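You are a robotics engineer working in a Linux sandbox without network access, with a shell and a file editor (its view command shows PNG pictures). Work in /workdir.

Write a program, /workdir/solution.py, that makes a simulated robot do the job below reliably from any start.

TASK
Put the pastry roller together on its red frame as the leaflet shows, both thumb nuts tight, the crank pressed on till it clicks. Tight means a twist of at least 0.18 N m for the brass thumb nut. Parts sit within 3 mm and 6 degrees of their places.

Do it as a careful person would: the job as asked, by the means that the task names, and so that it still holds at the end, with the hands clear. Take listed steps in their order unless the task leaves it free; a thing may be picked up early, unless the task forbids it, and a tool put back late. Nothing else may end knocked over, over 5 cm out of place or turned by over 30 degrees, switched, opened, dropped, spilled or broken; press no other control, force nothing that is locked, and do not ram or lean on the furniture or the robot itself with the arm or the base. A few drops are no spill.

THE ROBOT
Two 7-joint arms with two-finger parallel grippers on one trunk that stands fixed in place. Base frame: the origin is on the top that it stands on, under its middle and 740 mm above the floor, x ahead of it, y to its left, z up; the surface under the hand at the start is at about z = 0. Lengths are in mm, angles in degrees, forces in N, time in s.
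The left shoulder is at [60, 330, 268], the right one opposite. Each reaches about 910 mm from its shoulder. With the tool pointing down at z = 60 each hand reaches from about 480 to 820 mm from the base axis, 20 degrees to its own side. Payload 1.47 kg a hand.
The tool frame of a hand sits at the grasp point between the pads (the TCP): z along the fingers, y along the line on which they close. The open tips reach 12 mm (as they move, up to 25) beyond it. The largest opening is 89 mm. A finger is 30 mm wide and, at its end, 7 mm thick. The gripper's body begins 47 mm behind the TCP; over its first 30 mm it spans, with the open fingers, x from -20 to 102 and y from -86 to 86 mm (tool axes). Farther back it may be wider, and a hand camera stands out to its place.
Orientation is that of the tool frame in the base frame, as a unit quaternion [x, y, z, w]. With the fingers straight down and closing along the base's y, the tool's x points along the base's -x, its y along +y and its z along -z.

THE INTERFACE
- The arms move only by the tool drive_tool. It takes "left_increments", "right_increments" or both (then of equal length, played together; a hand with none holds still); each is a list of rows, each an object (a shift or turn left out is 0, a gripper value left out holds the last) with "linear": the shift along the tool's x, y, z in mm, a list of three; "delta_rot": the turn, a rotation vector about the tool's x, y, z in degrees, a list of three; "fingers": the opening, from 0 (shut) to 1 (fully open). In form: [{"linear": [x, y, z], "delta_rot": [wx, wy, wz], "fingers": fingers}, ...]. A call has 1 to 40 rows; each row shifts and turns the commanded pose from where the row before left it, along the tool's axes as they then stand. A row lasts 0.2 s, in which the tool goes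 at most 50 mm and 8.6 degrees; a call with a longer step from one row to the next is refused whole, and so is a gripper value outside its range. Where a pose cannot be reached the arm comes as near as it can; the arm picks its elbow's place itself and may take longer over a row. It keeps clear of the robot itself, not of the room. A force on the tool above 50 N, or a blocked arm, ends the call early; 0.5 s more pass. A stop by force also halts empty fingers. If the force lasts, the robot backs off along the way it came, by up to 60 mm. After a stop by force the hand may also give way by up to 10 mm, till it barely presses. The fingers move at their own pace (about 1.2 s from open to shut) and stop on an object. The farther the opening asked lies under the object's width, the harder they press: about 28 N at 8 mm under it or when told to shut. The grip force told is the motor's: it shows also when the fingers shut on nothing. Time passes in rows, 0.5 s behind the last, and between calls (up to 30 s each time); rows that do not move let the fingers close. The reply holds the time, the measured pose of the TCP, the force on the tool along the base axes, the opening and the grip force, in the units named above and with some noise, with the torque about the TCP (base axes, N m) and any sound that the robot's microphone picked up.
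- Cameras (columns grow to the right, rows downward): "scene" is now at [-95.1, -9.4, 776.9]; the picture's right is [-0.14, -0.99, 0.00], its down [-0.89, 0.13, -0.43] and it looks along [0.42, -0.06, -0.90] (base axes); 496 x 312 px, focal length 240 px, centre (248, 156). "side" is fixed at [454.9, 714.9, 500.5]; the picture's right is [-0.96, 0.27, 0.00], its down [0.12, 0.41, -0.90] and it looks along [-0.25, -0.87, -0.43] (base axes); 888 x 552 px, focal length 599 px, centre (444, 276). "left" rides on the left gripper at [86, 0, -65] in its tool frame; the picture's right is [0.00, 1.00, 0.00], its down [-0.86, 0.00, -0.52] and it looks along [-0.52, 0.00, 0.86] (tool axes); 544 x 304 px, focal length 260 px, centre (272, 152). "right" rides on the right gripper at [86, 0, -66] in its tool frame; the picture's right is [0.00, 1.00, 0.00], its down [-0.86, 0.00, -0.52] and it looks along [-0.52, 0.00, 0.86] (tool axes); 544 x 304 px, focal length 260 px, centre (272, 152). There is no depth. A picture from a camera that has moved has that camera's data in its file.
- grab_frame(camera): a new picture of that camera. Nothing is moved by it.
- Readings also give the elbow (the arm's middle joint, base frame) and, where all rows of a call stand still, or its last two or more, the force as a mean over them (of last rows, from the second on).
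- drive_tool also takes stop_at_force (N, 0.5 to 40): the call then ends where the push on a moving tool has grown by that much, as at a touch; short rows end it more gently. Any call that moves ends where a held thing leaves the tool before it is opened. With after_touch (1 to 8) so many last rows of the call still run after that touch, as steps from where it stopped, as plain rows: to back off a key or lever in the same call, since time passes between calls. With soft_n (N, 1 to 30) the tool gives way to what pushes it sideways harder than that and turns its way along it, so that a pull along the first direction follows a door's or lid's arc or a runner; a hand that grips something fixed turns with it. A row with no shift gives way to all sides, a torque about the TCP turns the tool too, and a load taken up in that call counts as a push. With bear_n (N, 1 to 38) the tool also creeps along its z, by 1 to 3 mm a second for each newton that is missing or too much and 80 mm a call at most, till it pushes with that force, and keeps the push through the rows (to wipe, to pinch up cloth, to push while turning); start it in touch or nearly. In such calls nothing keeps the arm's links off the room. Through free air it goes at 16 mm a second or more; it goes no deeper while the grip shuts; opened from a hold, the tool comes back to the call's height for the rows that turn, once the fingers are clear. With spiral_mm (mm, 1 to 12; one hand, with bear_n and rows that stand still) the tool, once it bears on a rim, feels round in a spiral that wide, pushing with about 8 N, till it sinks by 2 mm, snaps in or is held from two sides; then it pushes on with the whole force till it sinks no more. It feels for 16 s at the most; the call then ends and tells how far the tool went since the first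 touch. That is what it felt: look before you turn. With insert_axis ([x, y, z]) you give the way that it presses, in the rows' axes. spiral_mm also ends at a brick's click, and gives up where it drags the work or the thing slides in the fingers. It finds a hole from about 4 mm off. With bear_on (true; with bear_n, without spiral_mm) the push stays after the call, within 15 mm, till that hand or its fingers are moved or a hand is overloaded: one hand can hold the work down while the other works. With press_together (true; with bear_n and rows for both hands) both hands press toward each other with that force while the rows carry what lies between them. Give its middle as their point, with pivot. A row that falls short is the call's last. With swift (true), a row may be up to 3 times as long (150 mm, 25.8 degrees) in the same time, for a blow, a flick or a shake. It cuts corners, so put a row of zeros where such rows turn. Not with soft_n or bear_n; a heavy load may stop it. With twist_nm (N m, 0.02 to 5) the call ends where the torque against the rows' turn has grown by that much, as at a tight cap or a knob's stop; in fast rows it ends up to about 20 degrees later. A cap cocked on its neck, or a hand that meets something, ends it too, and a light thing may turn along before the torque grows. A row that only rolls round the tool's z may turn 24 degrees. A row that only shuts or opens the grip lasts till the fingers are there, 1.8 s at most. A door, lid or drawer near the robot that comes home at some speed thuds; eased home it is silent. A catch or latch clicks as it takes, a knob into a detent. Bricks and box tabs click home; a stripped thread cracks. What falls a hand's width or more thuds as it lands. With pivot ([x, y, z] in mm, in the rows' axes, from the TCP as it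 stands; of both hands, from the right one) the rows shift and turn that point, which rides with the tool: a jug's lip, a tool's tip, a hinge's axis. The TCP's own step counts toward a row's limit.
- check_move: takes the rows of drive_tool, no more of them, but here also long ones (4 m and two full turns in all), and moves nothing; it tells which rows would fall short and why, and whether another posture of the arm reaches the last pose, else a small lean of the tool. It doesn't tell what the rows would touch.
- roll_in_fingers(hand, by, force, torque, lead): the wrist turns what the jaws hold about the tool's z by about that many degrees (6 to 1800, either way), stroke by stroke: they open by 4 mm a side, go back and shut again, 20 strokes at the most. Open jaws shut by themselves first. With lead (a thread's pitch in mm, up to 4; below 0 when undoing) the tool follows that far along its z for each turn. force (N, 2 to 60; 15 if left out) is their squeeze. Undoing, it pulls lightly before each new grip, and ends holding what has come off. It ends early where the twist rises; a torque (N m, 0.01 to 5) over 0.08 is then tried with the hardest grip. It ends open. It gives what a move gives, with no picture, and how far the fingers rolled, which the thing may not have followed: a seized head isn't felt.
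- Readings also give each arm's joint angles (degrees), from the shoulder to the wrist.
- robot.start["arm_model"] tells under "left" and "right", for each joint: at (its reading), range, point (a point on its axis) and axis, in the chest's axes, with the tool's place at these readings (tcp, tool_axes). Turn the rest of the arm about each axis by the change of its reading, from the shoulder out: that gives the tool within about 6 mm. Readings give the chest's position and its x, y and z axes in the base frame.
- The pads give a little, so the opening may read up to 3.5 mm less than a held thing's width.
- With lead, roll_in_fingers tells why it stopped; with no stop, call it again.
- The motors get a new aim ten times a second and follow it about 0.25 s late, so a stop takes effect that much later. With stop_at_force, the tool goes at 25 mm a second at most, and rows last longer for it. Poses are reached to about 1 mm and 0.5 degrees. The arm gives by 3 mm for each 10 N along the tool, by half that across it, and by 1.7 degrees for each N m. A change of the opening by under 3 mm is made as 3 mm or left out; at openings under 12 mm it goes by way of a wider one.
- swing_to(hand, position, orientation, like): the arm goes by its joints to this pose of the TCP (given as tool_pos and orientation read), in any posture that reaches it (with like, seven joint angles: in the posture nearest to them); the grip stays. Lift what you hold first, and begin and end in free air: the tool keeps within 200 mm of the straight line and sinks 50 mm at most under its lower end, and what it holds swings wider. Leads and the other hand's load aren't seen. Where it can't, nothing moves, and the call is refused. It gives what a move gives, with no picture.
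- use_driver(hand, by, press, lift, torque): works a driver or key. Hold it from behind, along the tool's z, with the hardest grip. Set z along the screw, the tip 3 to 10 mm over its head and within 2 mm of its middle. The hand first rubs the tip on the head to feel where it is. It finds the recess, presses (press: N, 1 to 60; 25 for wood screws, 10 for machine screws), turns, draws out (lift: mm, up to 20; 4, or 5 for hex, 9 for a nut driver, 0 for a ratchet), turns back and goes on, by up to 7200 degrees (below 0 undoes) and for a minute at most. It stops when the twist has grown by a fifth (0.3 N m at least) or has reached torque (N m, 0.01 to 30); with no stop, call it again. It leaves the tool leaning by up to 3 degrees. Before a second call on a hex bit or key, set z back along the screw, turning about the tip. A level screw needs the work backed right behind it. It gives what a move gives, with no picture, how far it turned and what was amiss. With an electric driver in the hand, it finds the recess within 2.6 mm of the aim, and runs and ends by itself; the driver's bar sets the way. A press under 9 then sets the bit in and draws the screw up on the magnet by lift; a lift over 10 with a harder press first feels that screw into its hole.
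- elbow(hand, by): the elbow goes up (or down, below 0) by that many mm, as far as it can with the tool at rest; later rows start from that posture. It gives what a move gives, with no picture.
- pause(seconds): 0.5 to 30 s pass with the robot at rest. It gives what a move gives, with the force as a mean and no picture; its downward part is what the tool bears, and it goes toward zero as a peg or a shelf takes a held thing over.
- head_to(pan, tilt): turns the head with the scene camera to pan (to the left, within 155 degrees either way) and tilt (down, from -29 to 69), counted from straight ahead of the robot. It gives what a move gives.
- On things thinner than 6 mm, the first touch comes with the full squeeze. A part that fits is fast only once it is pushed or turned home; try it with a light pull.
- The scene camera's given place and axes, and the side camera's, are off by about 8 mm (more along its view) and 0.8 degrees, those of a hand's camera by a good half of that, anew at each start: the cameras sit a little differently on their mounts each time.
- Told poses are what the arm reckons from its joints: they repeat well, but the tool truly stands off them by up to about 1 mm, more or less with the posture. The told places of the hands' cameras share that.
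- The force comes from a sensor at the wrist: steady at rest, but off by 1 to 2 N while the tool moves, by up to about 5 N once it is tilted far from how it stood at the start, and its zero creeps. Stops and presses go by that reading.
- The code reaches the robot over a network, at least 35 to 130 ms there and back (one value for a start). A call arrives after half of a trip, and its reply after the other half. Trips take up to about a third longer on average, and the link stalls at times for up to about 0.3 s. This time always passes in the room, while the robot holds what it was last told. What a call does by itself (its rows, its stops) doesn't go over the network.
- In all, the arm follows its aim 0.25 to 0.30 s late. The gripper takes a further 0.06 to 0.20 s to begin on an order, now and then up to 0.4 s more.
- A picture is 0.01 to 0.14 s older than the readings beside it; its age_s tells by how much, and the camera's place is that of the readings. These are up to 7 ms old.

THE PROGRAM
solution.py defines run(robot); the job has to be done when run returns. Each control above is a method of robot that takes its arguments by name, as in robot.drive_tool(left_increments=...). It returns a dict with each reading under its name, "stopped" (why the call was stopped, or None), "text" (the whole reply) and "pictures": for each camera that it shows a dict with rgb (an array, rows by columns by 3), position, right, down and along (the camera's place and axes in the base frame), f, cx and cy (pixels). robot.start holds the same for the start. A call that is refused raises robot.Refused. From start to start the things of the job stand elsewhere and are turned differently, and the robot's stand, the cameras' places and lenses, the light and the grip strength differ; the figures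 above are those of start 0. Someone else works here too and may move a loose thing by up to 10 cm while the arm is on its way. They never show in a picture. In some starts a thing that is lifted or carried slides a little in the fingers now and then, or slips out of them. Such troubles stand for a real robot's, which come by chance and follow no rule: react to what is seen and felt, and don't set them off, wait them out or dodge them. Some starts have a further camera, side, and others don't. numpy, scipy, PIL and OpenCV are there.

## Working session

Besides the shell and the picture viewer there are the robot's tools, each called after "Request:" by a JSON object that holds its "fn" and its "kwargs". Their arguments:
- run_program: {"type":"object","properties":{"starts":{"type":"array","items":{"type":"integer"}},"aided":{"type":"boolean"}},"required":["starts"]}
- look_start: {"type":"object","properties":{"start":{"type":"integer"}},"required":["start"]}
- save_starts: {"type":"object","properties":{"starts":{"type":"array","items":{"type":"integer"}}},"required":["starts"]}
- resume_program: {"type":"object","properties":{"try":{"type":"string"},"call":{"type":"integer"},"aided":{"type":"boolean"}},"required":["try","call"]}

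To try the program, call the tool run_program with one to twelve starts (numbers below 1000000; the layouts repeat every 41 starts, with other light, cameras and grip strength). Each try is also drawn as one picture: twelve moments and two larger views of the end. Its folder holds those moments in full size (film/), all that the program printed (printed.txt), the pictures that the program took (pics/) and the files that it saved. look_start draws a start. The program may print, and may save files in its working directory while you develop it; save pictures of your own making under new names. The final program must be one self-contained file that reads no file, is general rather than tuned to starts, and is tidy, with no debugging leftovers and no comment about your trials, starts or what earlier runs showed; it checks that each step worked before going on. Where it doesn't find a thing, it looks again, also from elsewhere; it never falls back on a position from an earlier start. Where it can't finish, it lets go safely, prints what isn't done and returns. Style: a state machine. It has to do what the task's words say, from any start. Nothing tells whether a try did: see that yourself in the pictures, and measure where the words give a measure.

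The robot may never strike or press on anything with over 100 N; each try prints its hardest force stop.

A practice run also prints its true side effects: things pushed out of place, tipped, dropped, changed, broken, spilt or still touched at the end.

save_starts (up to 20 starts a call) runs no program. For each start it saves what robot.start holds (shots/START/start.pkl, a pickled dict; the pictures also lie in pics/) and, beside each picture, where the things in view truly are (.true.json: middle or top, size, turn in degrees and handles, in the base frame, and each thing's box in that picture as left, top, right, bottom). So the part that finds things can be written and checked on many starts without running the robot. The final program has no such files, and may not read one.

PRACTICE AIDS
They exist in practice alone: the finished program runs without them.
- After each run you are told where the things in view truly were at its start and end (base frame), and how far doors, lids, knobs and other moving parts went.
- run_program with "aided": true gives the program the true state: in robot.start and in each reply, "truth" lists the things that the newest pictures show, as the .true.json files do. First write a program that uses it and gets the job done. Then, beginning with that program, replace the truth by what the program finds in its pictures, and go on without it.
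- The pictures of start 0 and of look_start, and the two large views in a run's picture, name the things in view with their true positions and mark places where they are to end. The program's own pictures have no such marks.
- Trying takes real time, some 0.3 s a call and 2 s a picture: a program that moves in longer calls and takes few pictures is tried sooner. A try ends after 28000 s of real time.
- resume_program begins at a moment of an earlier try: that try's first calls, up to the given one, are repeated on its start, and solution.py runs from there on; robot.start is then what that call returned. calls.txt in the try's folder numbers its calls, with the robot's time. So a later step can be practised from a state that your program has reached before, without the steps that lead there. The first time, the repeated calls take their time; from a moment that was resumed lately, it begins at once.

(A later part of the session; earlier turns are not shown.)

```bash
cd /workdir; cat src/70_plan.py
```

```text
# ---------------------------------------------------------------- grips and steps

DETOUR, FUTILE = 11.0, 20.0
LEANS = (0, 15, -15, 30, -30, 38, -38, 45, -45, 50, -50, 55, -55, 60, -60)


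class Grip:
    """How a hand holds a thing: the tool's pose in the thing's axes, and the thing's width there."""

    def __init__(self, tips, width, flaw=0.0):
        self.tool, self.width, self.flaw = tips @ shift(z=-tip_reach(width)), width, flaw


def from_above(spot, yaw, width, flaw=0.0):
    return Grip(flat(*spot, yaw) @ FINGERS_DOWN, width, flaw)


def turns_left(kind, place):
    """How many quarter turns a thing is from lying so that it can be put on."""
    quarters = round(math.acos(np.clip(place[2, 2], -1, 1)) / (math.pi / 2))
    return quarters % 2 if kind is SPACER else quarters


def pinch(kind, tips):
    """The grip that comes of shutting the fingers at a pose, or None; its flaw tells how easily the thing swings."""
    points = carry(inverse(tips), kind.skin)
    between = points[np.all(np.abs(points + 15 * Z) < (16.5, 36, 15), 1)]
    if len(between) < 20 or abs(between[:, 1].max() + between[:, 1].min()) > 1:
        return None
    width = np.ptp(between[:, 1])
    patch = between[between[:, 1] > width / 2 - 0.5, ::2]
    lever, size = norm(points[:, ::2].mean(0) - patch.mean(0)), norm(patch - patch.mean(0)).mean() + 0.1
    grip = Grip(tips, width, ((lever + 3) / size) ** 2 / 2)
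    near = carry(inverse(grip.tool), kind.cloud)
    clear = hand_shape(round(width + 8)).distance(np.vstack([near, near - 4 * Z])).min() > 1
    return grip if clear and grip.flaw < 14 else None


def landings(kind, tool, width):
    """The ways to set down a thing that is held with the tool at a pose in its axes, the best first.

    Each is the quarter turns that are left then, how far it has to drop and its place when it is let go.
    """
    found, hand = [], hand_shape(round(width + 8))
    for rest, twin in itertools.product(kind.rests + kind.tipped, kind.twins):
        drop = max(1.5 - carry(rest @ twin @ tool, hand.hull)[:, 2].min(), 0)
        if (rest @ twin @ tool)[2, 2] < -0.45 and drop < 10:
            found.append((turns_left(kind, rest), drop, shift(z=drop) @ rest @ twin))
    return sorted(found, key=lambda landing: landing[:2])


@functools.cache
def slanting_grips(kind, up):
    """Grips, straight or aslant, for a thing that lies with a direction of its own upward.

    A grip that can't set a toppled thing down nearer to the right way up has a grave flaw.
    """
    grips, place = [], kind.grounded(pose(turn=Rotation.align_vectors([Z], [up])[0].as_matrix()))
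    lines = {(*np.round(carry(place @ twin, centre), 1), *np.round(side * (place @ twin)[:3, :3] @ axis, 3))
             for (centre, axis), twin, side in itertools.product(kind.pinches, kind.twins, (-1, 1))}
    flattest = min(abs(line[5]) for line in lines)
    for line, lean in itertools.product(sorted(lines), LEANS):
        middle, closing = np.array(line[:3]), unit(np.array(line[3:]))
        if abs(closing[2]) > (flattest + 0.1 if kind is NUT else 0.6 if flattest > 0.01 else 0.1):
            continue
        across = unit(np.cross(Z, closing))
        turn, options = pose(turn=np.column_stack([across, closing, np.cross(across, closing)])) @ spin(Y * lean), []
        for aside, depth in itertools.product((0, -6, 6, -12, 12), (9, 4, -1)):
            tips = shift(*middle) @ turn @ shift(aside, 0, depth)
            sunk = 1.5 - carry(tips, [(-15, 0, 0), (15, 0, 0)])[:, 2].min()
            grip = pinch(kind, inverse(place) @ shift(z=max(sunk, 0)) @ tips)
            for left, drop, _ in landings(kind, grip.tool, grip.width)[:1] if grip else ():
                grip.flaw += (lean / 35) ** 2 + drop / 2 + FUTILE * (left >= max(turns_left(kind, place), 1))
                options.append(grip)
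        for grip in sorted(options, key=lambda option: option.flaw)[:1]:
            grips += [grip] * all(np.abs(grip.tool - other.tool).max() > 0.1 for other in grips)
    return grips


class Step:
    """One part to put on.

    Its place is in the frame's axes, and it comes there against the direction `back`.  It first
    meets the work `entry` mm short of its place and is let go `release` mm short of it.  The
    rolls are the angles at which it may hang there.
    """

    def __init__(self, label, kind, place, grips, entry, release=0.0, back=Z, rolls=(0,)):
        self.label, self.kind, self.place, self.grips = label, kind, place, grips
        self.entry, self.release, self.back, self.rolls = entry, release, back, rolls

    def short_by(self, distance, roll=0.0):
        return shift(*self.back * distance) @ self.place @ spin(Y * roll)


def leaflet_steps():
    block = [from_above((0, 0, 18), yaw, 14) for yaw in (0, 180)]
    spacer = [from_above((0, 0, 1.8), yaw, 14) for yaw in (0, 180)]
    roller = [from_above((0, -off * side, -9), 90 * side, 36, off / 6 - 2) for side in (-1, 1) for off in (12, 24, 36)]
    bridge = [from_above((0, 0, 12), yaw, 21.2) for yaw in (90, -90)]
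    nut = [from_above((0, 0, 7), yaw, 25.6) for yaw in range(0, 360, 90)]
    chute = [from_above((0, y, 5.5), yaw, 3.5) for y in (-54.25, 54.25) for yaw in (0, 180)]
    crank = [from_above((26, -15, -8), yaw, 6) for yaw in (0, 180)]
    first, spacers, second, top = DECK_Z + np.cumsum([0, BLOCK_HEIGHT, SPACER_HEIGHT, BLOCK_HEIGHT])
    axle, sides = NOTCH_Z + SHAFT_RADIUS, (("left", SIDE_Y), ("right", -SIDE_Y))
    nuts = top + BRIDGE_HEIGHT
    return [
        *(Step(f"lower {side} block", BLOCK, shift(0, y, first), block, STUD_Z - first, 22) for side, y in sides),
        Step("wooden roller", DRIVE_ROLLER, shift(z=first + axle), roller, 26),
        *(Step(f"{side} spacer", SPACER, shift(0, y, spacers), spacer, STUD_Z - spacers, 13) for side, y in sides),
        *(Step(f"upper {side} block", BLOCK, shift(0, y, second), block, STUD_Z - second) for side, y in sides),
        Step("white roller", TOP_ROLLER, shift(z=second + axle), roller, 26),
        Step("bridge", BRIDGE, shift(z=top), bridge, STUD_Z - top),
        *(Step(f"{side} thumb nut", NUT, shift(-POST_X * np.sign(y), y, nuts), nut, STUD_Z - nuts) for side, y in sides),
        Step("chute", CHUTE, shift(PEG_X, 0, PEG_SHOULDER_Z), chute, PEG_Z - PEG_SHOULDER_Z),
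        Step("crank", CRANK, shift(0, STUB_ROOT_Y, first + axle) @ spin(Y * 50), crank, STUB_ROOT_Y - STUB_END_Y,
             back=-Y, rolls=sorted(range(-2, 70, 6), key=lambda roll: abs(roll - 40)))]


class Pick:
    """A way to take a thing: the arm, the grip and the opening with which the fingers come.

    The twin tells how the thing's axes lie in those of its sighting.  After a direct pick the
    thing can go straight to its place.
    """

    def __init__(self, arm, thing, twin, grip, opening, cost, direct=True):
        self.arm, self.thing, self.twin, self.grip, self.opening = arm, thing, twin, grip, opening
        self.direct = direct
        self.cost = cost + max(-np.sign(arm.kinematics.shoulder[1]) * thing.spot[1] - 80, 0) / 60

    @property
    def tool(self):
        return self.thing.place @ self.twin @ self.grip.tool

    def is_like(self, other):
        apart = self.tool - other.tool
        return self.arm is other.arm and norm(apart[:3, 3]) < 30 and np.abs(apart[:3, :3]).max() < 0.2


def cheapest_opening(obstacles, arm, tool, width):
    wide = obstacles.cost(arm, tool, width + 18), width + 18
    return wide if wide[0] < 1.5 else min(wide, (obstacles.cost(arm, tool, width + 9) + 1.5, width + 9))


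def direct_picks(room, arms, step, thing):
    """The picks after which a thing can go straight to its place."""
    obstacles = room.obstacles(thing)
    for arm, grip in itertools.product(arms, step.grips):
        twins = [twin for twin in step.kind.twins if (thing.place @ twin @ grip.tool)[2, 2] < -0.95]
        tools = [room.frame @ step.short_by(short) @ grip.tool for short in (step.release, step.entry + 50)]
        placing = max(arm.kinematics.best(tool)[1] for tool in tools) if twins else math.inf
        placing += 8 * (1 - Obstacles.gap(hand_shape(round(grip.width)), tools[0], STANDS_CLOUD) / 30)
        for twin in twins if placing < math.inf else ():
            cost, opening = cheapest_opening(obstacles, arm, thing.place @ twin @ grip.tool, grip.width)
            if cost < math.inf:
                yield Pick(arm, thing, twin, grip, opening, cost + 2 * placing + grip.flaw)


def slanting_picks(room, arms, thing):
    """The picks that get a thing off the top, to set it down where it is handier."""
    obstacles = room.obstacles(thing)
    for arm, grip in itertools.product(arms, slanting_grips(thing.kind, tuple(np.round(thing.place[2, :3], 2)))):
        cost, opening = cheapest_opening(obstacles, arm, thing.place @ grip.tool, grip.width)
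        if cost < math.inf:
            yield Pick(arm, thing, np.eye(4), grip, opening, cost + grip.flaw + DETOUR, direct=False)


def ranked_picks(room, arms, step, things, haste=0.0):
    """All picks, the best first; in haste, direct ones are preferred all the more."""
    picks = [pick for thing in things for pick in direct_picks(room, arms, step, thing)]
    easy = [pick for pick in picks if pick.cost < DETOUR]
    yield from sorted(easy, key=lambda pick: pick.cost + (pick.arm is not arms[0]))
    picks += [pick for thing in things for pick in slanting_picks(room, arms, thing)]
    yield from sorted((pick for pick in picks if pick not in easy), key=lambda pick: pick.cost - haste * pick.direct)


class Thing:
    """A loose part and where it lies."""

    def __init__(self, kind, place):
        self.kind = kind
        self.lies_at(place)

    @property
    def spot(self):
        return carry(self.place, self.kind.shape.middle)

    def lies_at(self, place):
        self.place = self.kind.grounded(place) if self.kind.lowest(place) < 2.5 else place


def way_out(obstacles, kind, place, tool, width):
    """The level shift that takes a part on the top clear of the arms' stands, so that it can be lifted."""
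    shifts = [length * spin(Z * yaw)[:3, 0] for length in range(0, 130, 10) for yaw in range(0, 360, 20)]
    hand, hull = hand_shape(round(width)), carry(shift(z=50) @ place, kind.shape.hull)
    shifts = [step for step in shifts if OVERHANGS.distance(hull + step).min() > 0 and (step @ tool[:3, 2] <= 0.3 * norm(step))]

    def badness(step):
        moves = [shift(*step * share + 7 * Z) for share in (0.5, 1)]
        gap = min(min(obstacles.clearance(kind.shape, move @ place), obstacles.clearance(hand, move @ tool)) for move in moves)
        return norm(step) - 8 * min(gap, 8)

    return min(shifts[:40], key=badness) if shifts and norm(shifts[0]) else np.zeros(3)


def stopovers(room, arms, step, hold, width):
    """Places where the first arm can set down what it holds; first those from which the step can go on."""
    kind, obstacles, arm = step.kind, room.obstacles(), arms[0]
    spots, free = room.free_spots(norm(kind.shape.corners[0] - kind.shape.middle) * 0.7 + 15)
    reach = norm(spots[:, None, :2] - [one.kinematics.shoulder[:2] for one in arms])
    merit = np.minimum(free, 90) - 0.5 * np.maximum(260 - reach.min(1), 0) - 0.08 * norm(spots - arm.tool[:3, 3])
    chosen = []
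    for spot in spots[np.argsort(-merit)]:
        chosen += [spot] * (len(chosen) < 14 and all(norm(spot - other) > 50 for other in chosen))
    hanging = FINGERS_DOWN @ hold
    hanging = shift(z=-min(kind.lowest(hanging), -tip_reach(width) - 1.5)) @ hanging
    for landing in [landing[2] for landing in landings(kind, inverse(hold), width)[:2]] + [hanging]:
        centred, unhandy = shift(*-carry(landing, kind.shape.middle)[:2]) @ landing, []
        easy = DETOUR + 0.7 * FUTILE if turns_left(kind, landing) else DETOUR - 2
        for spot in chosen:
            places = [flat(*spot, yaw) @ centred for yaw in range(0, 360, 30)]
            costs = [(obstacles.cost(arm, place @ inverse(hold), width + 8), place) for place in places]
            for cost, place in sorted(costs, key=first_of)[:6:2]:
                if cost > 10 or min(obstacles.load_clearance(kind, shift(z=40) @ place),
                                    obstacles.clearance(kind.shape, place)) < 15:
                    continue
                later = ranked_picks(room, arms, step, [Thing(kind, kind.grounded(place))])
                prospect = 0 if not kind.can_rest(landing) else next((pick.cost for pick in later), math.inf)
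                if prospect < easy:
                    yield place
                else:
                    unhandy.append((prospect, place))
        yield from (place for _, place in sorted(unhandy, key=first_of)[:4])
```

```bash
cd /workdir; sed -n 1,310p src/80_job.py
```

```text
# ---------------------------------------------------------------- the job

SURVEY = (("left", 260), ("right", -240), ("right", -420), ("right", -600), ("left", 90), ("left", -80))
FLOORS = (130, 180, 225, 280, 340)
NEAR_BY = np.array([1.5, 1.5, 0.2, 0.0, 0.0, 0.4])
IN_NOTCHES = np.array([1.0, 2.0, 0.5, 0.0, 0.0, 0.0])
IN_PLACE = np.array([0.6, 0.6, 3.0, 1.0, 1.0, 1.0])
IN_HAND = np.array([1.5, 0.0, 1.5, 0.0, 2.0, 0.0])
PATIENCE = 24
THREAD, LEAD, TIGHT = 7.3, 1.25, 0.26


def viewpoint(target, yaw, lean, distance):
    """The pose from which a hand camera looks at a spot; the lean is a rotation vector."""
    back = distance * np.array([0.34, 0, -0.94]) - CAMERA_IN_TOOL[:3, 3]
    return shift(*target) @ spin(lean) @ spin(Z * yaw) @ FINGERS_DOWN @ shift(*back)


def viewpoints(obstacles, arm, target, distance):
    """The easiest viewpoint on each side of a spot with its cost, the easiest first."""
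    hinge = unit(np.cross(Z, target - arm.kinematics.shoulder))
    found = []
    for yaw in (90, 180, -90, 0):
        tools = [(abs(lean) / 12, viewpoint(target, yaw, lean * hinge, distance + abs(lean)))
                 for lean in (0, -15, 15, -30, 30, -42)]
        found.append(min(((obstacles.cost(arm, tool, 0) + extra, tool) for extra, tool in tools), key=first_of))
    return sorted((option for option in found if option[0] < 12), key=first_of)


class Job:
    """The state machine.  Each state is a method that does its part and returns the next state."""

    def __init__(self, robot):
        self.arms = {hand: Arm(robot, hand) for hand in ("left", "right")}
        self.room, self.steps, self.views = Room(), leaflet_steps(), []
        self.arm, self.parked, self.refusal = self.arms["left"], set(), robot.Refused
        self.pick = self.hold = self.target = self.last_seen = self.stuck = self.errand = None
        self.begin_step()

    def begin_step(self):
        """Forgets what went wrong with the step before."""
        self.setbacks, self.vain_searches, self.fastened = 0, 0, False
        self.mistaken, self.failed_picks, self.failed_grips = [], [], []

    def run(self, state):
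        last_resorts = iter([self.give_up, self.give_up, self.withdraw])
        while state is not None:
            checkpoint(self, state)  #dev
            try:
                state = state()
            except (Trouble, self.refusal) as trouble:
                print(f"{self.step.label}: {trouble}")
                self.setbacks += 1
                state = self.recover if self.setbacks < PATIENCE else next(last_resorts, None)
        for step in self.steps[len(self.room.built):]:
            print(f"Not done: {step.label}")

    @property
    def step(self):
        """The step whose part is being handled: the next one, unless another's part is in the way."""
        return self.errand or self.steps[min(len(self.room.built), len(self.steps) - 1)]

    @property
    def both(self):
        """The arms, the working one first."""
        return sorted(self.arms.values(), key=lambda arm: arm is not self.arm)

    # ------------------------------------------------------------ moving and looking

    def way_to(self, arm, goal, *onward):
        """A way that rises as far as it must to keep clear of everything, or None."""
        obstacles, ways = self.room.obstacles(), []
        hand = hand_shape(round(max(arm.opening, 45)))

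        def gap(tools):
            loads = [obstacles.load_clearance(self.step.kind, tool @ self.hold) for tool in tools if self.hold is not None]
            return min(loads + [obstacles.clearance(hand, tool) for tool in tools])

        def above(tool):
            tools = [raised(tool, height) for height in sorted({max(floor, tool[2, 3]) for floor in FLOORS})]
            return [tool for tool in tools if arm.kinematics.best(tool)[1] < math.inf]

        starts, ends = above(arm.aim) or [arm.aim], above(goal)
        for start, end in sorted(itertools.product(starts, ends), key=lambda pair: pair[0][2, 3] + pair[1][2, 3]):
            arc = arm.arc(start, end)
            ways.append((-min(gap([start] + arc), 22), [start] + arc + [goal]))
            if sum(option[0] <= -22 for option in ways) == 3:
                break
        ways = [way for narrowness, way in sorted(ways, key=first_of) if narrowness < -4]
        return next((way for way in ways[:3:2] if arm.reaches(*way, *onward)), None)

    def travel(self, goal, *onward, opening=None):
        """Takes the working arm to a pose; False if there is no way there and onward."""
        way = self.way_to(self.arm, goal, *onward)
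        log("travel", self.arm.hand, goal[:3, 3], way and round(way[0][2, 3]))  #dev
        if way is not None:
            self.parked.discard(self.arm)
            for leg in np.array_split(way, math.ceil(len(way) / 12)):
                self.arm.go(*leg, opening=opening, rest=2 * np.array_equal(leg[-1], goal))
                self.arm.raise_elbow()
        return way is not None

    def work_with(self, arm):
        """Parks the other arm at its side of the table; the left one swings, which keeps its elbow off the wall."""
        for other in set(self.arms.values()) - self.parked - {arm}:
            self.arm = other
            if other.hand == "left":
                goal = flat(310, np.clip(self.room.frame[1, 3] + 660, 310, 600), 330, 210) @ FINGERS_DOWN
                there = other.drive(raised(other.aim, 300)) and other.swing(goal) or self.travel(goal)
            else:
                there = self.travel(flat(300, -700, 330, 122) @ FINGERS_DOWN)
            self.parked |= {other} if there else set()
        self.arm = arm

    def look(self):
        view = self.arm.look()
        if view.camera.calibrated:
            self.room.note_wood(view)
        return view

    def look_at(self, target, distance, count):
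        """Views of a spot from so many sides, by the arm that has it easiest."""
        obstacles, views = self.room.obstacles(), []
        options = [(cost + 3 * (arm is not self.arm) + 9 * (not arm.camera.calibrated), arm, tool)
                   for arm in self.both for cost, tool in viewpoints(obstacles, arm, target, distance)]
        for _, arm, tool in sorted(options, key=first_of)[:count + 2]:
            if len(views) < count:
                self.work_with(arm)
                views += [self.look()] if self.travel(tool, opening=0) else []
        return views

    def missing(self, kind):
        """How many parts of a kind are still needed and not known to lie anywhere."""
        needed = sum(step.kind is kind for step in self.steps[len(self.room.built):])
        return needed - len(self.room.lying(kind))

    def note_things(self, sightings, views, least):
        """Notes missing parts that were sighted; of two that claim one spot the likelier counts."""
        room = self.room
        for sighting in sorted(sightings, key=lambda found: -found.merit):
            kind, rivals = sighting.kind, [thing for thing in room.loose if overlap(thing, sighting)]
            log("sighting", kind.name, sighting.spot, sighting.place[2, :3], sighting.merit, len(rivals))  #dev
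            if (sighting.merit > least and self.missing(kind) and not room.is_in_the_work(sighting)
                    and all(kind.gap(sighting.place, place) > 5 for place in self.mistaken)
                    and all(thing.kind is not kind
                            and Sighting(thing.kind, thing.place, views).merit < sighting.merit - 0.1 for thing in rivals)):
                room.loose = [thing for thing in room.loose if thing not in rivals] + [Thing(kind, sighting.place)]

    def confirm(self, thing, views, least):
        """Fits a loose thing to views; False if the last of them doesn't show it."""
        others = self.room.shapes()
        slack = ON_TOP if thing.kind.lowest(thing.place) < 1 else ASKEW / 4
        fit = Fit(thing.kind.shape, thing.place, views, slack, others=others, reaches=(6, 4, 2.5, 1.5))
        sighting = Sighting(thing.kind, fit.place, views[-1:], others=others, reaches=(2.5, 1.5))
        log("confirm", thing.kind.name, sighting.spot, fit.moved, np.array([sighting.merit, fit.support, fit.detail, fit.seen, sighting.filled, sighting.apart]))  #dev
        if sighting.merit > least:
            thing.lies_at(fit.place)
        return sighting.merit > least

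    def sight_on_frame(self, views):
        """How far short of its place the views show the part, and where; (None, None) if they don't."""
        step, room = self.step, self.room
        best = None
        for short, roll in itertools.product(np.arange(0, step.entry + 1, 5), step.rolls):
            sighting = Sighting(step.kind, room.frame @ step.short_by(short, roll), views, IN_PLACE, room.shapes())
            best = sighting if best is None or sighting.likeness > best.likeness else best
            if best.likeness > 0.7:
                break
        short = (inverse(room.frame) @ best.place - step.place)[:3, 3] @ step.back
        log("on frame", short, best.fit.moved, np.array([best.likeness, best.fit.support, best.fit.detail, best.fit.seen, best.filled]))  #dev
        return (short, best.place) if best.likeness > 0.52 else (None, None)

    def lose(self, spot):
        """Notes that the part is no longer where it was, but somewhere near a spot."""
        self.last_seen, self.hold = spot * (1, 1, 0), None
        self.setbacks += 1

    def forget(self, thing):
        """Notes that a loose part doesn't lie as it was taken to."""
        self.room.loose.remove(thing)
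        self.mistaken.append(thing.place)
        self.lose(thing.spot)

    def check_load(self):
        """Looks whether the part is still in the fingers and how it lies there; gives the view."""
        arm, kind, width, view = self.arm, self.step.kind, self.pick.grip.width, self.look()
        pads, expected = arm.tool @ shift(z=tip_reach(width) - 6), arm.tool @ self.hold
        if not arm.holds(width):
            self.lose(carry(expected, kind.shape.middle))
            raise Trouble("it slipped out of the fingers")

        def slid(x=0, z=0, turn=0, slack=IN_HAND, doubt=0.16):
            guess = pads @ nudge((x, 0, z, 0, turn, 0)) @ inverse(pads) @ expected
            sighting = Sighting(kind, guess, [view], slack, pivot=pads, reaches=(6, 4, 2.5, 1.5, 1.5))
            return sighting.likeness - doubt, sighting.place

        downward = np.maximum(IN_HAND * np.abs(np.r_[pads[2, :3], 0, 1, 0]), 0.1 * IN_HAND)
        options = [(slid(slack=0.12 * IN_HAND, doubt=0)[0], expected), slid(slack=downward, doubt=0.08)]
        if max(options, key=first_of)[0] < 0.58:
            options += [slid(turn=side * turn) for turn in (10, 22, 36, 52, 70, 88) for side in (-1, 1)]
            options += [slid(x, z) for x in (-6, 0, 6) for z in (-6, 0, 6)]
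        place = max(options, key=first_of)[1]
        log("load", arm.opening, np.array([options[0][0], options[1][0], max(options, key=first_of)[0]]), *[np.r_[(inverse(pads) @ p @ inverse(expected) @ pads)[[0, 2], 3], turn_of(inverse(pads) @ p @ inverse(expected) @ pads)[1]] for p in (options[1][1], place)])  #dev
        if kind.gap(place, expected) > 1.5:
            log("  SLID")  #dev
            self.hold = inverse(arm.tool) @ place
        view.load = [(kind.shape, arm.tool @ self.hold)]
        return view

    def is_askew(self):
        """Whether the part lies so far off its planned grip that it can't be put on."""
        off = self.hold @ self.pick.grip.tool
        return norm(turn_of(off)) > 12 or norm(off[:3, 3]) > 9

    def goal(self, distance):
        """The tool's pose when the part is so far short of its place."""
        return self.target @ self.step.short_by(distance) @ inverse(self.hold)

    def shortfall(self):
        """How far the part in the fingers is short of its place."""
        return (inverse(self.target) @ self.arm.tool @ self.hold - self.step.place)[:3, 3] @ self.step.back

    def let_go(self):
        self.arm.grip(self.pick.grip.width + 7)
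        self.arm.drive(rest=1)
        self.hold = self.target = None

    # ------------------------------------------------------------ states: getting to know the place

    def survey(self):
        """Looks over the table with both hand cameras and finds the frame."""
        self.views = []
        for hand, y in SURVEY:
            self.arm = arm = self.arms[hand]
            goal = viewpoint((320, y, 0), 90, -20 * X, 370)
            if not self.views and arm.drive(raised(arm.aim, 330), opening=0):
                arm.swing(goal)
            arm.go(*arm.arc(arm.aim, goal), opening=0, rest=1)
            self.views.append(arm.look())
            self.room.note_wood(self.views[-1])
        frames = search(FRAME, self.views, [0])
        if not frames:
            self.setbacks += PATIENCE // 3
            raise Trouble("the red frame is not to be seen")
        self.room.frame = frames[0].place
        self.room.outline()
        return self.calibrate

    def calibrate(self):
        """Looks at the frame from three sides with each hand, which tells how the cameras truly sit."""
        room = self.room
        for arm in self.arms.values():
            self.work_with(arm)
            options = viewpoints(room.obstacles(), arm, carry(room.frame, (-15, 0, 40)), 285)[:3]
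            for _, tool in sorted(options, key=lambda option: arm.kinematics.best(option[1])[0][6]):
                if self.travel(tool):
                    self.views.append(arm.look())
        sighting = calibrate(room.frame, showing(self.views, FRAME.shape, room.frame))
        log("frame", sighting.place[:3, 3], yaw_of(sighting.place), sighting.fit.support, *[arm.camera.error for arm in self.arms.values()])  #dev
        if sighting.fit.support < 0.45:
            raise Trouble("the red frame can't be measured")
        room.frame, room.measured = sighting.place, True
        room.bare[:] = False
        for view in self.views:
            room.note_wood(view)
        kinds = dict.fromkeys(step.kind for step in self.steps)
        self.note_things([found for kind in kinds for found in room.search_table(kind, self.views, [0])], self.views, 0.42)
        room.outline()
        self.views = []
        self.begin_step()
        return self.choose

    def find(self):
        """Looks for a missing part where it was last seen, then all round the frame and on it."""
        kind, room, missing = self.step.kind, self.room, self.missing(self.step.kind)
        targets = [(x, y, 0) for y in (0, -240, 240, -380, 380) for x in (-170, 90)] + [(0, 0, DECK_Z)]
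        targets = list(carry(room.frame, targets))
        if self.last_seen is not None:
            targets = [self.last_seen] + sorted(targets, key=lambda target: norm(target - self.last_seen))
        for target in targets:
            views, rests = self.look_at(target, 300, 2), range(len(kind.rests))
            sightings = room.search_table(kind, views, rests)
            if views and room.is_over_frame(target, 50):
                if self.sight_on_frame(views)[0] is not None:
                    self.last_seen = None
                    return self.inspect
                sightings += room.search_frame(kind, views, rests) if len(views) > 1 else []
            self.note_things(sightings, views, 0.5 - 0.07 * self.vain_searches)
            if self.missing(kind) < missing:
                self.last_seen = None
                return self.choose
        self.last_seen, self.mistaken = None, []
        self.vain_searches += 1
        self.setbacks += PATIENCE // 4
        raise Trouble("it is not to be found")

    # ------------------------------------------------------------ states: fetching a part

    def reach_for(self, things):
        """Chooses one of some parts, the arm and the grip, and brings the hand over it; False if there is no way."""
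        ruled_out = list(self.failed_picks)
        for pick in ranked_picks(self.room, self.both, self.step, things, haste=5 * self.setbacks):
            if (pick.arm, pick.grip) not in self.failed_grips and not any(pick.is_like(other) for other in ruled_out):
                log("try", self.step.label, pick.direct, pick.arm.hand, pick.cost, pick.thing.spot, pick.tool[:3, 2], pick.opening)  #dev
                self.work_with(pick.arm)
                if self.travel(pick.tool @ shift(z=-105), pick.tool, opening=pick.opening):
                    self.pick = pick
                    return True
```

```bash
cd /workdir; sed -n 311,610p src/80_job.py
```

```text
                ruled_out.append(pick)
        return False

    def choose(self):
        """Goes for a part of the next step; one that has fallen on the frame comes first."""
        self.errand = None
        kind = self.step.kind
        things = self.room.lying(kind)
        if self.setbacks >= PATIENCE:
            raise Trouble("it has been tried too often")
        if not things or self.last_seen is not None and self.missing(kind):
            return self.find
        self.last_seen = None
        fallen = [thing for thing in things if thing.spot[2] > DECK_Z]
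        return self.approach if fallen and self.reach_for(fallen) or self.reach_for(things) else self.make_room

    def make_room(self):
        """Goes for a part that lies in the way of the one needed; else has that one looked at anew."""
        things = self.room.lying(self.step.kind)
        if self.failed_picks or self.failed_grips:
            self.failed_picks, self.failed_grips = [], []
            raise Trouble("every way to take it has failed")
        for other in [other for thing in things for other in self.room.neighbours(thing)]:
            self.errand = next(step for step in self.steps if step.kind is other.kind)
            if self.reach_for([other]):
                return self.approach
        self.errand = None
        self.forget(things[0])
        raise Trouble("no hand can get at it")

    def approach(self):
        """Makes sure that the part still lies there, and comes down round it."""
        arm, pick, thing = self.arm, self.pick, self.pick.thing
        above, views = pick.tool @ shift(z=-105), []
        for least in (0.5 - 0.07 * self.vain_searches, 0.3):
            if views:
                arm.go(pick.tool @ shift(z=-40), rest=2)
            views.append(self.look())
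            if not self.confirm(thing, views, least):
                self.forget(thing)
                arm.go(above)
                return self.choose
        if not (arm.step_to(pick.tool @ shift(z=-8), stride=5, stop_at_force=8)
                and arm.step_to(pick.tool, stride=3, stop_at_force=8)):
            self.failed_picks.append(pick)
            raise Trouble("the fingers met something on the way down")
        log("at grasp", (inverse(pick.tool) @ arm.tool)[:3, 3], arm.force)  #dev
        return self.grasp

    def shut(self):
        """Shuts the fingers on the part."""
        self.arm.grip(0)
        self.arm.drive(rest=2)
        if not self.arm.holds(self.pick.grip.width) or self.arm.opening > self.pick.grip.width + 3:
            self.failed_picks.append(self.pick)
            raise Trouble("the fingers did not close on it")

    def grasp(self):
        """Shuts the fingers, measures how the part lies in them and lifts it."""
        arm, pick, kind = self.arm, self.pick, self.step.kind
        self.shut()
        lay, pinched = pick.thing.place @ pick.twin, arm.tool @ inverse(pick.grip.tool)
        expected = flat(*pinched[:2, 3], lay[2, 3], turn_of(pinched @ inverse(lay))[2]) @ pose(turn=lay[:3, :3])
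        fit = Fit(kind.shape, expected, [self.look()], (1.5, 1.5, 0.1, 0, 0, 0.7), reaches=(5, 3, 1.5, 1.5))
        log("gripped", arm.opening, arm.force, fit.moved, np.array([fit.support, fit.detail, fit.seen]))  #dev
        self.hold = inverse(arm.tool) @ fit.place
        self.room.loose.remove(pick.thing)
        self.mistaken = []
        aside = way_out(self.room.obstacles(), kind, fit.place, arm.tool, pick.grip.width)
        log("aside", aside)  #dev
        arm.go(shift(z=7) @ arm.aim, shift(*aside + 7 * Z) @ arm.aim, stride=7)
        arm.go(shift(z=45) @ arm.aim, stride=20, rest=1)
        self.check_load()
        return self.offer if pick.direct and not self.errand and not self.is_askew() else self.set_down

    def set_down(self):
        """Puts the part on a free spot of the table."""
        arm, step, planned = self.arm, self.step, self.hold
        self.setbacks += 1
        for place in itertools.islice(stopovers(self.room, self.both, step, planned, self.pick.grip.width), 12):
            tool = place @ inverse(planned)
            if self.travel(shift(z=65) @ tool, tool):
                self.check_load()
                swung = norm(turn_of(inverse(planned) @ self.hold)) > 12
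                if swung and self.setbacks < PATIENCE:
                    return self.set_down
                if arm.drive(shift(z=12) @ tool, stride=5, stop_at_force=5):
                    arm.step_to(shift(z=-2) @ tool, stride=2, stop_at_force=5)
                log("set down", (arm.tool - tool)[:3, 3], arm.force)  #dev
                self.let_go()
                if swung or not step.kind.can_rest(place):
                    self.last_seen = place[:3, 3] * (1, 1, 0)
                else:
                    self.room.loose.append(Thing(step.kind, step.kind.grounded(place)))
                arm.go(arm.aim @ shift(z=-50), stride=20)
                return self.choose
        raise Trouble("there is no free spot for it")

    # ------------------------------------------------------------ states: putting a part on

    def offer(self):
        """Brings the part in front of its place and measures the frame from there."""
        arm, step, frame = self.arm, self.step, self.room.frame
        places = [frame @ step.short_by(short) for short in (step.entry + 45, step.release)]
        if not self.travel(*(place @ inverse(self.hold) for place in places)):
            self.failed_grips.append((arm, self.pick.grip))
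            raise Trouble("the arm can't reach its place")
        views = [self.check_load()]
        if self.is_askew():
            return self.set_down
        self.target = frame
        arm.step_to(self.goal(step.entry + 14), stride=15)
        views.append(self.check_load())
        others = self.room.shapes()[1:]
        guide, place, slack = (FRAME_PINS, frame, NEAR_BY) if step.kind is not CRANK else (*others.pop(2), IN_NOTCHES)
        fit = Fit(guide, place, views, slack, frame @ shift(*step.place[:3, 3]), others + [(FRAME_BODY, frame)], (6, 4, 2.5, 1.5))
        log("target", fit.moved, np.array([fit.support, fit.seen]))  #dev
        if fit.support > 0.3:
            self.target = fit.place @ inverse(place) @ frame
        for distance in (8, 3):
            arm.step_to(self.goal(step.entry + distance), stride=3)
            log("aim", (arm.tool - self.goal(step.entry + distance))[:3, 3], turn_of(arm.tool @ inverse(self.goal(0))))  #dev
        return self.put_on

    @property
    def put_on(self):
        """The state that takes the part the rest of its way."""
        return {NUT: self.screw, CRANK: self.press}.get(self.step.kind, self.lower)

    def sink(self, end):
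        """Moves the part on till it is so far short of its place; False if it meets something."""
        mouth = self.step.entry - 22
        for distance, stride in ((max(mouth, end), 2), (min(end + 6, mouth), 5), (end, 2)):
            if end <= distance < self.shortfall() - 1:
                free = self.arm.step_to(self.goal(distance), stride=stride, stop_at_force=6)
                log("sink", self.shortfall(), (self.arm.tool - self.goal(self.shortfall()))[:2, 3], self.arm.force, self.arm.torque, free)  #dev
                if not free:
                    return False
        return True

    def push(self, force, **options):
        """Presses the part toward its place."""
        arm = self.arm
        axis = -self.step.back @ (inverse(self.target) @ arm.aim)[:3, :3]
        arm.drive(rest=8, bear_n=force, insert_axis=axis.tolist(), **options)
        arm.aim = pose(arm.tool[:3, 3], arm.aim[:3, :3])

    def feel(self, force=5):
        """Feels round for the holes; True if the part went on."""
        arm, before = self.arm, self.shortfall()
        jam = arm.tool[:3, 3]  #dev
        self.push(force, spiral_mm=4)
        self.target = shift(*(arm.tool - self.goal(self.shortfall()))[:3, 3]) @ self.target
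        log("feel", self.shortfall(), arm.tool[:3, 3] - jam, arm.stopped)  #dev
        return self.shortfall() < before - 1.5

    def work_on(self, end, enough):
        """Sinks the part, feeling for the holes wherever it is stopped farther short than is enough."""
        for _ in range(6):
            if self.sink(end) or self.shortfall() < enough or not self.arm.holds(self.pick.grip.width):
                return
            if not self.feel():
                break
        if self.shortfall() > enough + 1.5 and self.arm.holds(self.pick.grip.width):
            raise Trouble("it does not go on")

    def lower(self):
        """Lowers the part over its posts or into its notches."""
        self.work_on(self.step.release or -1.5, self.step.release + 2)
        self.let_go()
        return self.withdraw_from_part

    def screw(self):
        """Sets the nut on its stud and the open fingers evenly round it."""
        self.work_on(-1.5, THREAD + 2)
        centred = self.target @ self.step.short_by(self.shortfall()) @ self.pick.grip.tool
        held = self.arm.holds(self.pick.grip.width)
        self.let_go()
        return self.tighten if held and self.arm.step_to(centred, stride=2, stop_at_force=8) else self.withdraw_from_part

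    def tighten(self):
        """Turns the nut down till it takes the torque."""
        arm = self.arm
        for _ in range(5):
            arm.raise_elbow()
            arm.call("roll_in_fingers", by=750, lead=LEAD, torque=TIGHT)
            log("rolled", arm.tool[:3, 3], arm.force, arm.torque, arm.joints)  #dev
            self.fastened = "torque asked for" in (arm.stopped or "")
            if self.fastened:
                break
        return self.withdraw_from_part

    def press(self):
        """Slides the crank onto its stub and presses till it clicks."""
        arm = self.arm
        self.sink(2)
        self.push(10)
        log("pushed", self.shortfall(), arm.force)  #dev
        if self.shortfall() > 5 and not self.feel(10):
            raise Trouble("it does not go on")
        for force in (17, 23, 28, 33):
            if not arm.heard_click:
                self.push(force)
                log("pushed", self.shortfall(), arm.force, arm.opening)  #dev
        if not arm.heard_click:
            raise Trouble("it does not click")
        self.fastened = True
        self.let_go()
        return self.withdraw_from_part

    def withdraw_from_part(self):
        """Backs the open hand off the part."""
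        self.last_seen = carry(self.room.frame, self.step.place[:3, 3])
        self.arm.go(self.arm.aim @ shift(z=-50), stride=12)
        self.arm.go(raised(self.arm.aim, STUD_Z + 45), opening=self.pick.grip.width + 30, rest=1)
        return self.inspect

    def inspect(self):
        """Looks whether the part sits in its place."""
        step, room = self.step, self.room
        short, place = self.sight_on_frame([self.look()])
        if short is None or short > 3:
            short, place = self.sight_on_frame(self.look_at(carry(room.frame, step.place[:3, 3]), 230, 2) or [self.look()])
        if short is None:
            self.lose(carry(room.frame, step.place[:3, 3]))
            raise Trouble("it is not in its place")
        self.last_seen = None
        if short > 3.5 or step.kind in (NUT, CRANK) and not self.fastened:
            self.stuck = Thing(step.kind, place)
            return self.regrip
        room.built.append((step.kind, room.frame @ step.place))
        self.begin_step()
        return self.choose if len(room.built) < len(self.steps) else self.withdraw

    def regrip(self):
        """Takes hold of a part that has stayed on its way, to go on with it."""
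        self.setbacks += 2
        self.last_seen = self.stuck.spot
        for pick in sorted(direct_picks(self.room, self.both, self.step, self.stuck), key=lambda option: option.cost):
            self.work_with(pick.arm)
            if self.setbacks < PATIENCE and self.travel(pick.tool @ shift(z=-60), pick.tool, opening=pick.opening):
                self.pick = pick
                if not self.arm.step_to(pick.tool, stride=4, stop_at_force=8):
                    raise Trouble("the fingers met something on the way down")
                self.shut()
                self.hold, self.target, self.last_seen = inverse(pick.grip.tool), self.room.frame, None
                return self.put_on
        raise Trouble("it has stuck on its way")

    # ------------------------------------------------------------ states: troubles and the end

    def back_off(self):
        """Draws the hand out of where it is, the way it came."""
        arm = self.arm
        if self.hold is None:
            if arm.squeeze > 5 and arm.opening > 1 and self.pick:
                arm.grip(max(self.pick.opening, arm.opening + 7))
            away = arm.aim @ shift(z=-60)
        elif self.target is not None:
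            away = self.goal(self.step.entry + 30)
        else:
            away = shift(z=40) @ arm.aim
        self.target = None
        if arm.aim[2, 3] < 260:
            arm.drive(away, stride=5, stop_at_force=25)
        arm.raise_elbow()

    def recover(self):
        """Frees the hand and takes up the step anew."""
        self.back_off()
        if not self.room.measured:
            return self.survey
        if self.hold is not None:
            self.check_load()
        return self.choose if self.hold is None else self.set_down

    def give_up(self):
        """Lets go safely."""
        self.back_off()
        if self.hold is not None:
            self.set_down()
        return self.withdraw

    def withdraw(self):
        """Takes the hands clear of the work."""
        if self.room.frame is not None:
            self.work_with(None)
        return None


def run(robot):
    job = Job(robot)
    job.run(job.survey)
```

```bash
cd /workdir; cat dev/seg.sh; cat dev/lab.py; cat dev/logwrap.py; cat dev/x_drop.py; cat dev/v.py; cat dev/tr.py
```

```text
#!/bin/bash
# seg.sh RUN from to [exclude]
awk -v a=$2 -v b=$3 '{ if (match($0,/\[[0-9]+\]/)) { n=substr($0,RSTART+1,RLENGTH-2)+0 } if (n>=a && n<=b) print }' /workdir/runs/$1/out.txt | grep -v "${4:-zzzz}" | sed 's/; the commanded pose.*//; s/stopped in row/row/; s/the force on the tool changed by as much as was asked/touch/; s/  */ /g' | cut -c1-${5:-150}
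import sys,time; sys.path.insert(0,'/workdir/dev')
from show import *
import build
exec(compile(build.source('89')+open('/workdir/dev/logwrap.py').read(),'SRC','exec'))
np.set_printoptions(precision=2,suppress=True,linewidth=170)
def views_of(run,cams=None):
    cams=cams or {'left':Camera(),'right':Camera()}; out=[]
    for n,h,p,rd in load(run):
        tool=pose(rd[h+'_tool_pos'],Rotation.from_quat(rd[h+'_orientation']).as_matrix())
        v=View(p,cams[h],tool,rd[h+'_grip_width']); v.n=n; v.hand=h; out.append(v)
    return out,cams
def classmap(v):
    im=np.zeros(v.size+(3,),np.uint8)+np.uint8((255,0,255))
    for k,c in dict(wood=(150,110,70),red=(255,0,0),blue=(0,0,255),dark=(0,0,0),pale=(230,230,230),gold=(255,255,0)).items(): im[v.colours[k]]=c
    f=v.fingers(1)&~v.fingers(-1); im[f]=(0,255,0)
    return im
def overlay(fit,size=420,pad=14):
    ims=[]
    for e in fit.edges:
        if len(e.pixels)<5: continue
        lo=np.maximum(e.pixels.min(0)-pad,0).astype(int); hi=(e.pixels.max(0)+pad).astype(int); sc=size/max(hi-lo)
        im=cv2.resize(e.view.rgb[lo[1]:hi[1],lo[0]:hi[0]],None,fx=sc,fy=sc,interpolation=cv2.INTER_CUBIC)
        for p,o,d,c in zip(e.pixels,e.outline,e.offsets,e.contrast):
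            good=abs(d)<0.9 and c>0.3
            cv2.circle(im,tuple(np.round(((p-lo+.5)*sc-.5)*16).astype(int)),18,((0,255,0) if o else (0,255,255)) if good else (255,0,255),-1,cv2.LINE_AA,4)
        ims.append(im)
    return ims
import sys as _sys, pickle as _pickle, time as _time, traceback as _tb, os as _os
_shots=[]; _calls=[]; _t0=_time.time(); RESUME=None; SPY=None; _base=0
class _Spy:
    def __init__(s,robot): s._r=robot; s.start=robot.start; s.Refused=robot.Refused; s.n=0; s.last=dict(robot.start)
    def __getattr__(s,name):
        f=getattr(s._r,name)
        def g(**kw):
            t=_time.time(); rep=f(**kw); s.n+=1
            rd={k:v for k,v in rep.items() if k!='pictures'}
            if 'left_tool_pos' in rep: s.last=rd
            _calls.append((s.n,name,kw,rd,_time.time()-t))
            if name=='grab_frame': _shots.append((s.n,kw['camera'],rep['pictures'][kw['camera']],{**{k:v for k,v in s.last.items() if k!='pictures'},'truth':rep.get('truth')}))
            if name=='check_move':
                if 'every row' not in rep['text']: print(f'  [{s.n}] check:',rep['text'][:200].replace('\n',' '))
            elif name!='grab_frame':
                for l in rep['text'].split('\n'):
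                    if not l.startswith(('clock','left_','right_','chest','head','left joints allow','right joints allow','stops so far','truth','hardest press')): print(f'  [{s.n}] TEXT',l[:260])
            return rep
        return g
def log(*a):
    print(f'  [{SPY.n}]',*[round(float(x),2) if isinstance(x,(float,np.floating)) else x for x in a])
def _fixed():
    g=globals(); return {k:v for k,v in g.items() if isinstance(v,(Kind,Shape)) or (isinstance(v,type) and v.__module__==Job.__module__)}
def checkpoint(job,state):
    print(f'[{SPY.n}] t={SPY.last["clock"]:.0f} == {state.__name__} ({job.step.label})')
    ids={id(v):k for k,v in _fixed().items()}; ids[id(SPY)]='SPY'; ids[id(SPY.Refused)]='REFUSED'; ids[id(job.steps)]='STEPS'
    for k in _fixed().values():
        if isinstance(k,Kind): ids.setdefault(id(k.shape),('shape',[n for n,v in _fixed().items() if v is k][0]))
    class P(_pickle.Pickler):
        def persistent_id(s,o): return ids.get(id(o))
    _os.makedirs('cp',exist_ok=True)
    if not job.views or state.__name__!='calibrate': P(open(f'cp/{SPY.n:04d}_{state.__name__}.pkl','wb')).dump(job)
def restore(path,spy=None):
    class U(_pickle.Unpickler):
        def find_class(s,m,n): return Exception if n=='Refused' else super().find_class(m,n)
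        def persistent_load(s,k): return (spy.Refused if spy else Exception) if k=='REFUSED' else spy if k=='SPY' else leaflet_steps() if k=='STEPS' else globals()[k[1]].shape if isinstance(k,tuple) else globals()[k]
    return U(open(path,'rb')).load()
def main(robot):
    if RESUME:
        old=restore(RESUME,robot); n,name=_os.path.basename(RESUME)[:-4].split('_',1); robot.n=int(n)
        job=old
        for k,v in FRESH().items(): job.__dict__.setdefault(k,v)
        EXPERIMENT(job,name)
    else:
        job=Job(robot); job.run(job.survey)
def FRESH(): return {}
def EXPERIMENT(job,name): job.run(getattr(job,name))
def run(robot):
    global SPY
    out=_sys.stdout; _sys.stdout=open('out.txt','w',buffering=1); SPY=_Spy(robot)
    np.set_printoptions(precision=2,suppress=True,linewidth=200)
    try: main(SPY)
    except Exception: _tb.print_exc(file=_sys.stdout)
    finally:
        print('clock',SPY.last['clock'],'real',round(_time.time()-_t0),'cpu',round(_time.process_time()))
        _sys.stdout.close(); _sys.stdout=out
        _pickle.dump(_shots,open('pics.pkl','wb')); _pickle.dump(_calls,open('log.pkl','wb'))
        print(''.join(open('out.txt').readlines()[-3:])[-300:])
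_rng=None; DROP_P=dict(lift=0.12,travel=0.25,offer=0.2); _dropped={}
def _maybe(job,where):
    global _rng
    if _rng is None: _rng=np.random.default_rng(int(abs(job.room.frame[1,3]*1000)))
    if _dropped.get(job.step.label) or _rng.random()>DROP_P[where]: return False
    _dropped[job.step.label]=True; print('FORCED DROP',where,job.step.label); return True
_offer=Job.offer
def offer(self):
    arm=self.arm; w=self.pick.grip.width
    if _maybe(self,'lift'):
        arm.drive(shift(z=_rng.uniform(0,30))@arm.aim@spin(unit(_rng.normal(size=3)*(1,1,0))*_rng.uniform(15,35)))
        arm.grip(w+14); arm.drive(rest=3); arm.grip(0); arm.drive(rest=2); self.check_load()
    elif _maybe(self,'travel'):
        arm.drive(raised(arm.aim,_rng.uniform(130,230))@spin(unit(_rng.normal(size=3)*(1,1,0))*_rng.uniform(0,15)))
        d=unit((self.room.frame[:3,3]-arm.aim[:3,3])*(1,1,0))
        arm.drive(shift(*d*50)@arm.aim,stride=20,opening=w+14); arm.drive(rest=3); arm.grip(0); arm.drive(rest=2); self.check_load()
    elif _maybe(self,'offer'):
        self.travel(shift(*_rng.normal(size=2)*18,_rng.uniform(0,30))@self.room.frame@self.step.short_by(self.step.entry+45)@inverse(self.hold))
        arm.grip(w+14); arm.drive(rest=3); arm.grip(0); arm.drive(rest=2); self.check_load()
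    return _offer(self)
Job.offer=offer
import sys; sys.path.insert(0,'/workdir/dev')
from show import *
run=sys.argv[1]; P=load(run)
sel=range(len(P)) if len(sys.argv)<3 or sys.argv[2]=='all' else [k for k in range(len(P)) if P[k][0] in eval(sys.argv[2])]
cols=int(sys.argv[3]) if len(sys.argv)>3 else 3
sc=float(sys.argv[4]) if len(sys.argv)>4 else 1.0
save('/workdir/pics/a.png',mont([P[k][2]['rgb'] for k in sel],cols,[f'{P[k][0]} {P[k][1]}' for k in sel],sc))
import sys,glob,re
# troubles and slides of a batch
for d in sorted(glob.glob(f'/workdir/runs/{sys.argv[1]}*'),key=lambda s:int(s.split('start')[1])):
    L=open(d+'/out.txt').read().splitlines(); last=0; out=[]; nd=[l for l in L if l.startswith('Not done')]
    for l in L:
        m=re.match(r'\s*\[(\d+)\]',l)
        if m: last=m.group(1)
        if l.startswith('Not done') or 'left the tool' in l and 'TEXT' not in l: continue
        t=None
        if not m and not l.startswith('clock'): t=l[:110]
        elif 'TEXT' in l and re.search('leant|heard|limit|blocked|touch(ed|es)',l) and not re.search('heard: (snap|thud)',l): t=l.split('TEXT')[1][:110]
        if t:
            t=t.replace('it slipped out of the fingers','SLIP').replace('the fingers ','')
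            if out and out[-1][0]==t: out[-1][1].append(last)
            else: out.append((t,[last]))
    print(d.split('/')[-1],L[-1][:30],'NOT DONE from '+nd[0][10:] if nd else 'done','relays',sum('== set_down' in l for l in L),'feels',sum(' feel ' in l for l in L),'finds',sum('== find' in l for l in L))
    for t,n in out[:int(sys.argv[2]) if len(sys.argv)>2 else 14]: print('    ',','.join(map(str,n)),t)
```

```bash
cd /workdir; python3 dev/tr.py 029 14
```

```text
029_start15 clock 2151.7 real 2747 cpu 235 NOT DONE from right thumb nut relays 6 feels 1 finds 23
     55 FORCED DROP lift lower left block
     55 lower left block: SLIP
     117 FORCED DROP offer lower right block
     121 lower right block: SLIP
     183 FORCED DROP travel wooden roller
     185 wooden roller: SLIP
     269 FORCED DROP offer left spacer
     273 left spacer: SLIP
     390 FORCED DROP lift upper left block
     390 upper left block: SLIP
     491 FORCED DROP lift upper right block
     491 upper right block: SLIP
     597 FORCED DROP travel white roller
     599 white roller: SLIP
029_start16 clock 784.7 real 1087 cpu 107 NOT DONE from wooden roller relays 0 feels 0 finds 8
     55 FORCED DROP travel lower left block
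     57 lower left block: SLIP
     116 FORCED DROP lift lower right block
     116 lower right block: SLIP
     178 FORCED DROP travel wooden roller
     180 wooden roller: SLIP
     192 wooden roller: no hand can get at it
     300 wooden roller: it is not to be found
     320,396 wooden roller: no hand can get at it
     504 wooden roller: it is not to be found
     523 wooden roller: no hand can get at it
029_start17 clock 1096.8 real 1665 cpu 76 NOT DONE from right spacer relays 11 feels 13 finds 6
     120 FORCED DROP offer wooden roller
     124 wooden roller: SLIP
     148,166 wooden roller: it is not in its place
     202 FORCED DROP travel left spacer
     204 left spacer: SLIP
     257 FORCED DROP offer right spacer
     258 right spacer: SLIP
     328,364,400,438,472,507,546,582,618,655,689 right spacer: it does not go on
029_start19 clock 1121.3 real 1587 cpu 194 NOT DONE from upper right block relays 3 feels 2 finds 16
     59 FORCED DROP travel lower left block
     61 lower left block: SLIP
     124 FORCED DROP travel lower right block
     126 lower right block: SLIP
     180 FORCED DROP travel wooden roller
     182 wooden roller: SLIP
     489,515,546,555,580,589,614,625,696 upper right block: no hand can get at it
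029_start20 clock 942.0 real 1458 cpu 107 NOT DONE from left spacer relays 13 feels 1 finds 4
     59 FORCED DROP travel lower left block
     61 lower left block: SLIP
     134 FORCED DROP travel lower right block
     136 lower right block: SLIP
     273,284,293,303,318,329,342,377,391,402,415 left spacer: met something on the way down
     694 left spacer: it has been tried too often
029_start21 clock 974.1 real 1406 cpu 86 NOT DONE from right spacer relays 5 feels 9 finds 11
     55 FORCED DROP offer lower left block
     58 lower left block: SLIP
     93,128,162 lower left block: it does not go on
     217 FORCED DROP travel lower right block
     219 lower right block: SLIP
     281 FORCED DROP travel wooden roller
     283 wooden roller: SLIP
     321 wooden roller: it does not go on
     381 FORCED DROP offer left spacer
     385 left spacer: SLIP
     484,502,520,538,556,574,592,610 right spacer: it has stuck on its way
029_start23 clock 1492.9 real 2116 cpu 93 done relays 5 feels 6 finds 9
     134 FORCED DROP offer wooden roller
     135 wooden roller: SLIP
     165 FORCED DROP travel left spacer
     167 left spacer: SLIP
     277 FORCED DROP offer upper left block
     278 upper left block: SLIP
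     366 FORCED DROP lift upper right block
     366 upper right block: SLIP
     376  stopped in row 8 (right hand): the force on the tool passed its limit at 50 N (the readings are from after th
     376 upper right block: the right arm: stopped in row 8 (right hand): the force on the tool passed its limit at 50 
     456 FORCED DROP travel white roller
     458 white roller: SLIP
     547 FORCED DROP offer left thumb nut
     550 left thumb nut: SLIP
029_start24 clock 1492.8 real 2298 cpu 139 done relays 4 feels 10 finds 7
     144 FORCED DROP offer wooden roller
     145 wooden roller: SLIP
     372 FORCED DROP offer white roller
     373 white roller: SLIP
     474 FORCED DROP travel right thumb nut
     476 right thumb nut: SLIP
     576 FORCED DROP travel chute
     578 chute: SLIP
     609  stopped in row 5 (left hand): the force on the tool passed its limit at 64 N (the readings are from after the
     610  stopped in row 5 (left hand): the force on the tool passed its limit at 68 N (the readings are from after the
     631 chute: it is not in its place
     661  stopped in row 5 (left hand): the force on the tool passed its limit at 74 N (the readings are from after the
     662  stopped in row 5 (left hand): the force on the tool passed its limit at 68 N (the readings are from after the
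     681 chute: it is not in its place
```

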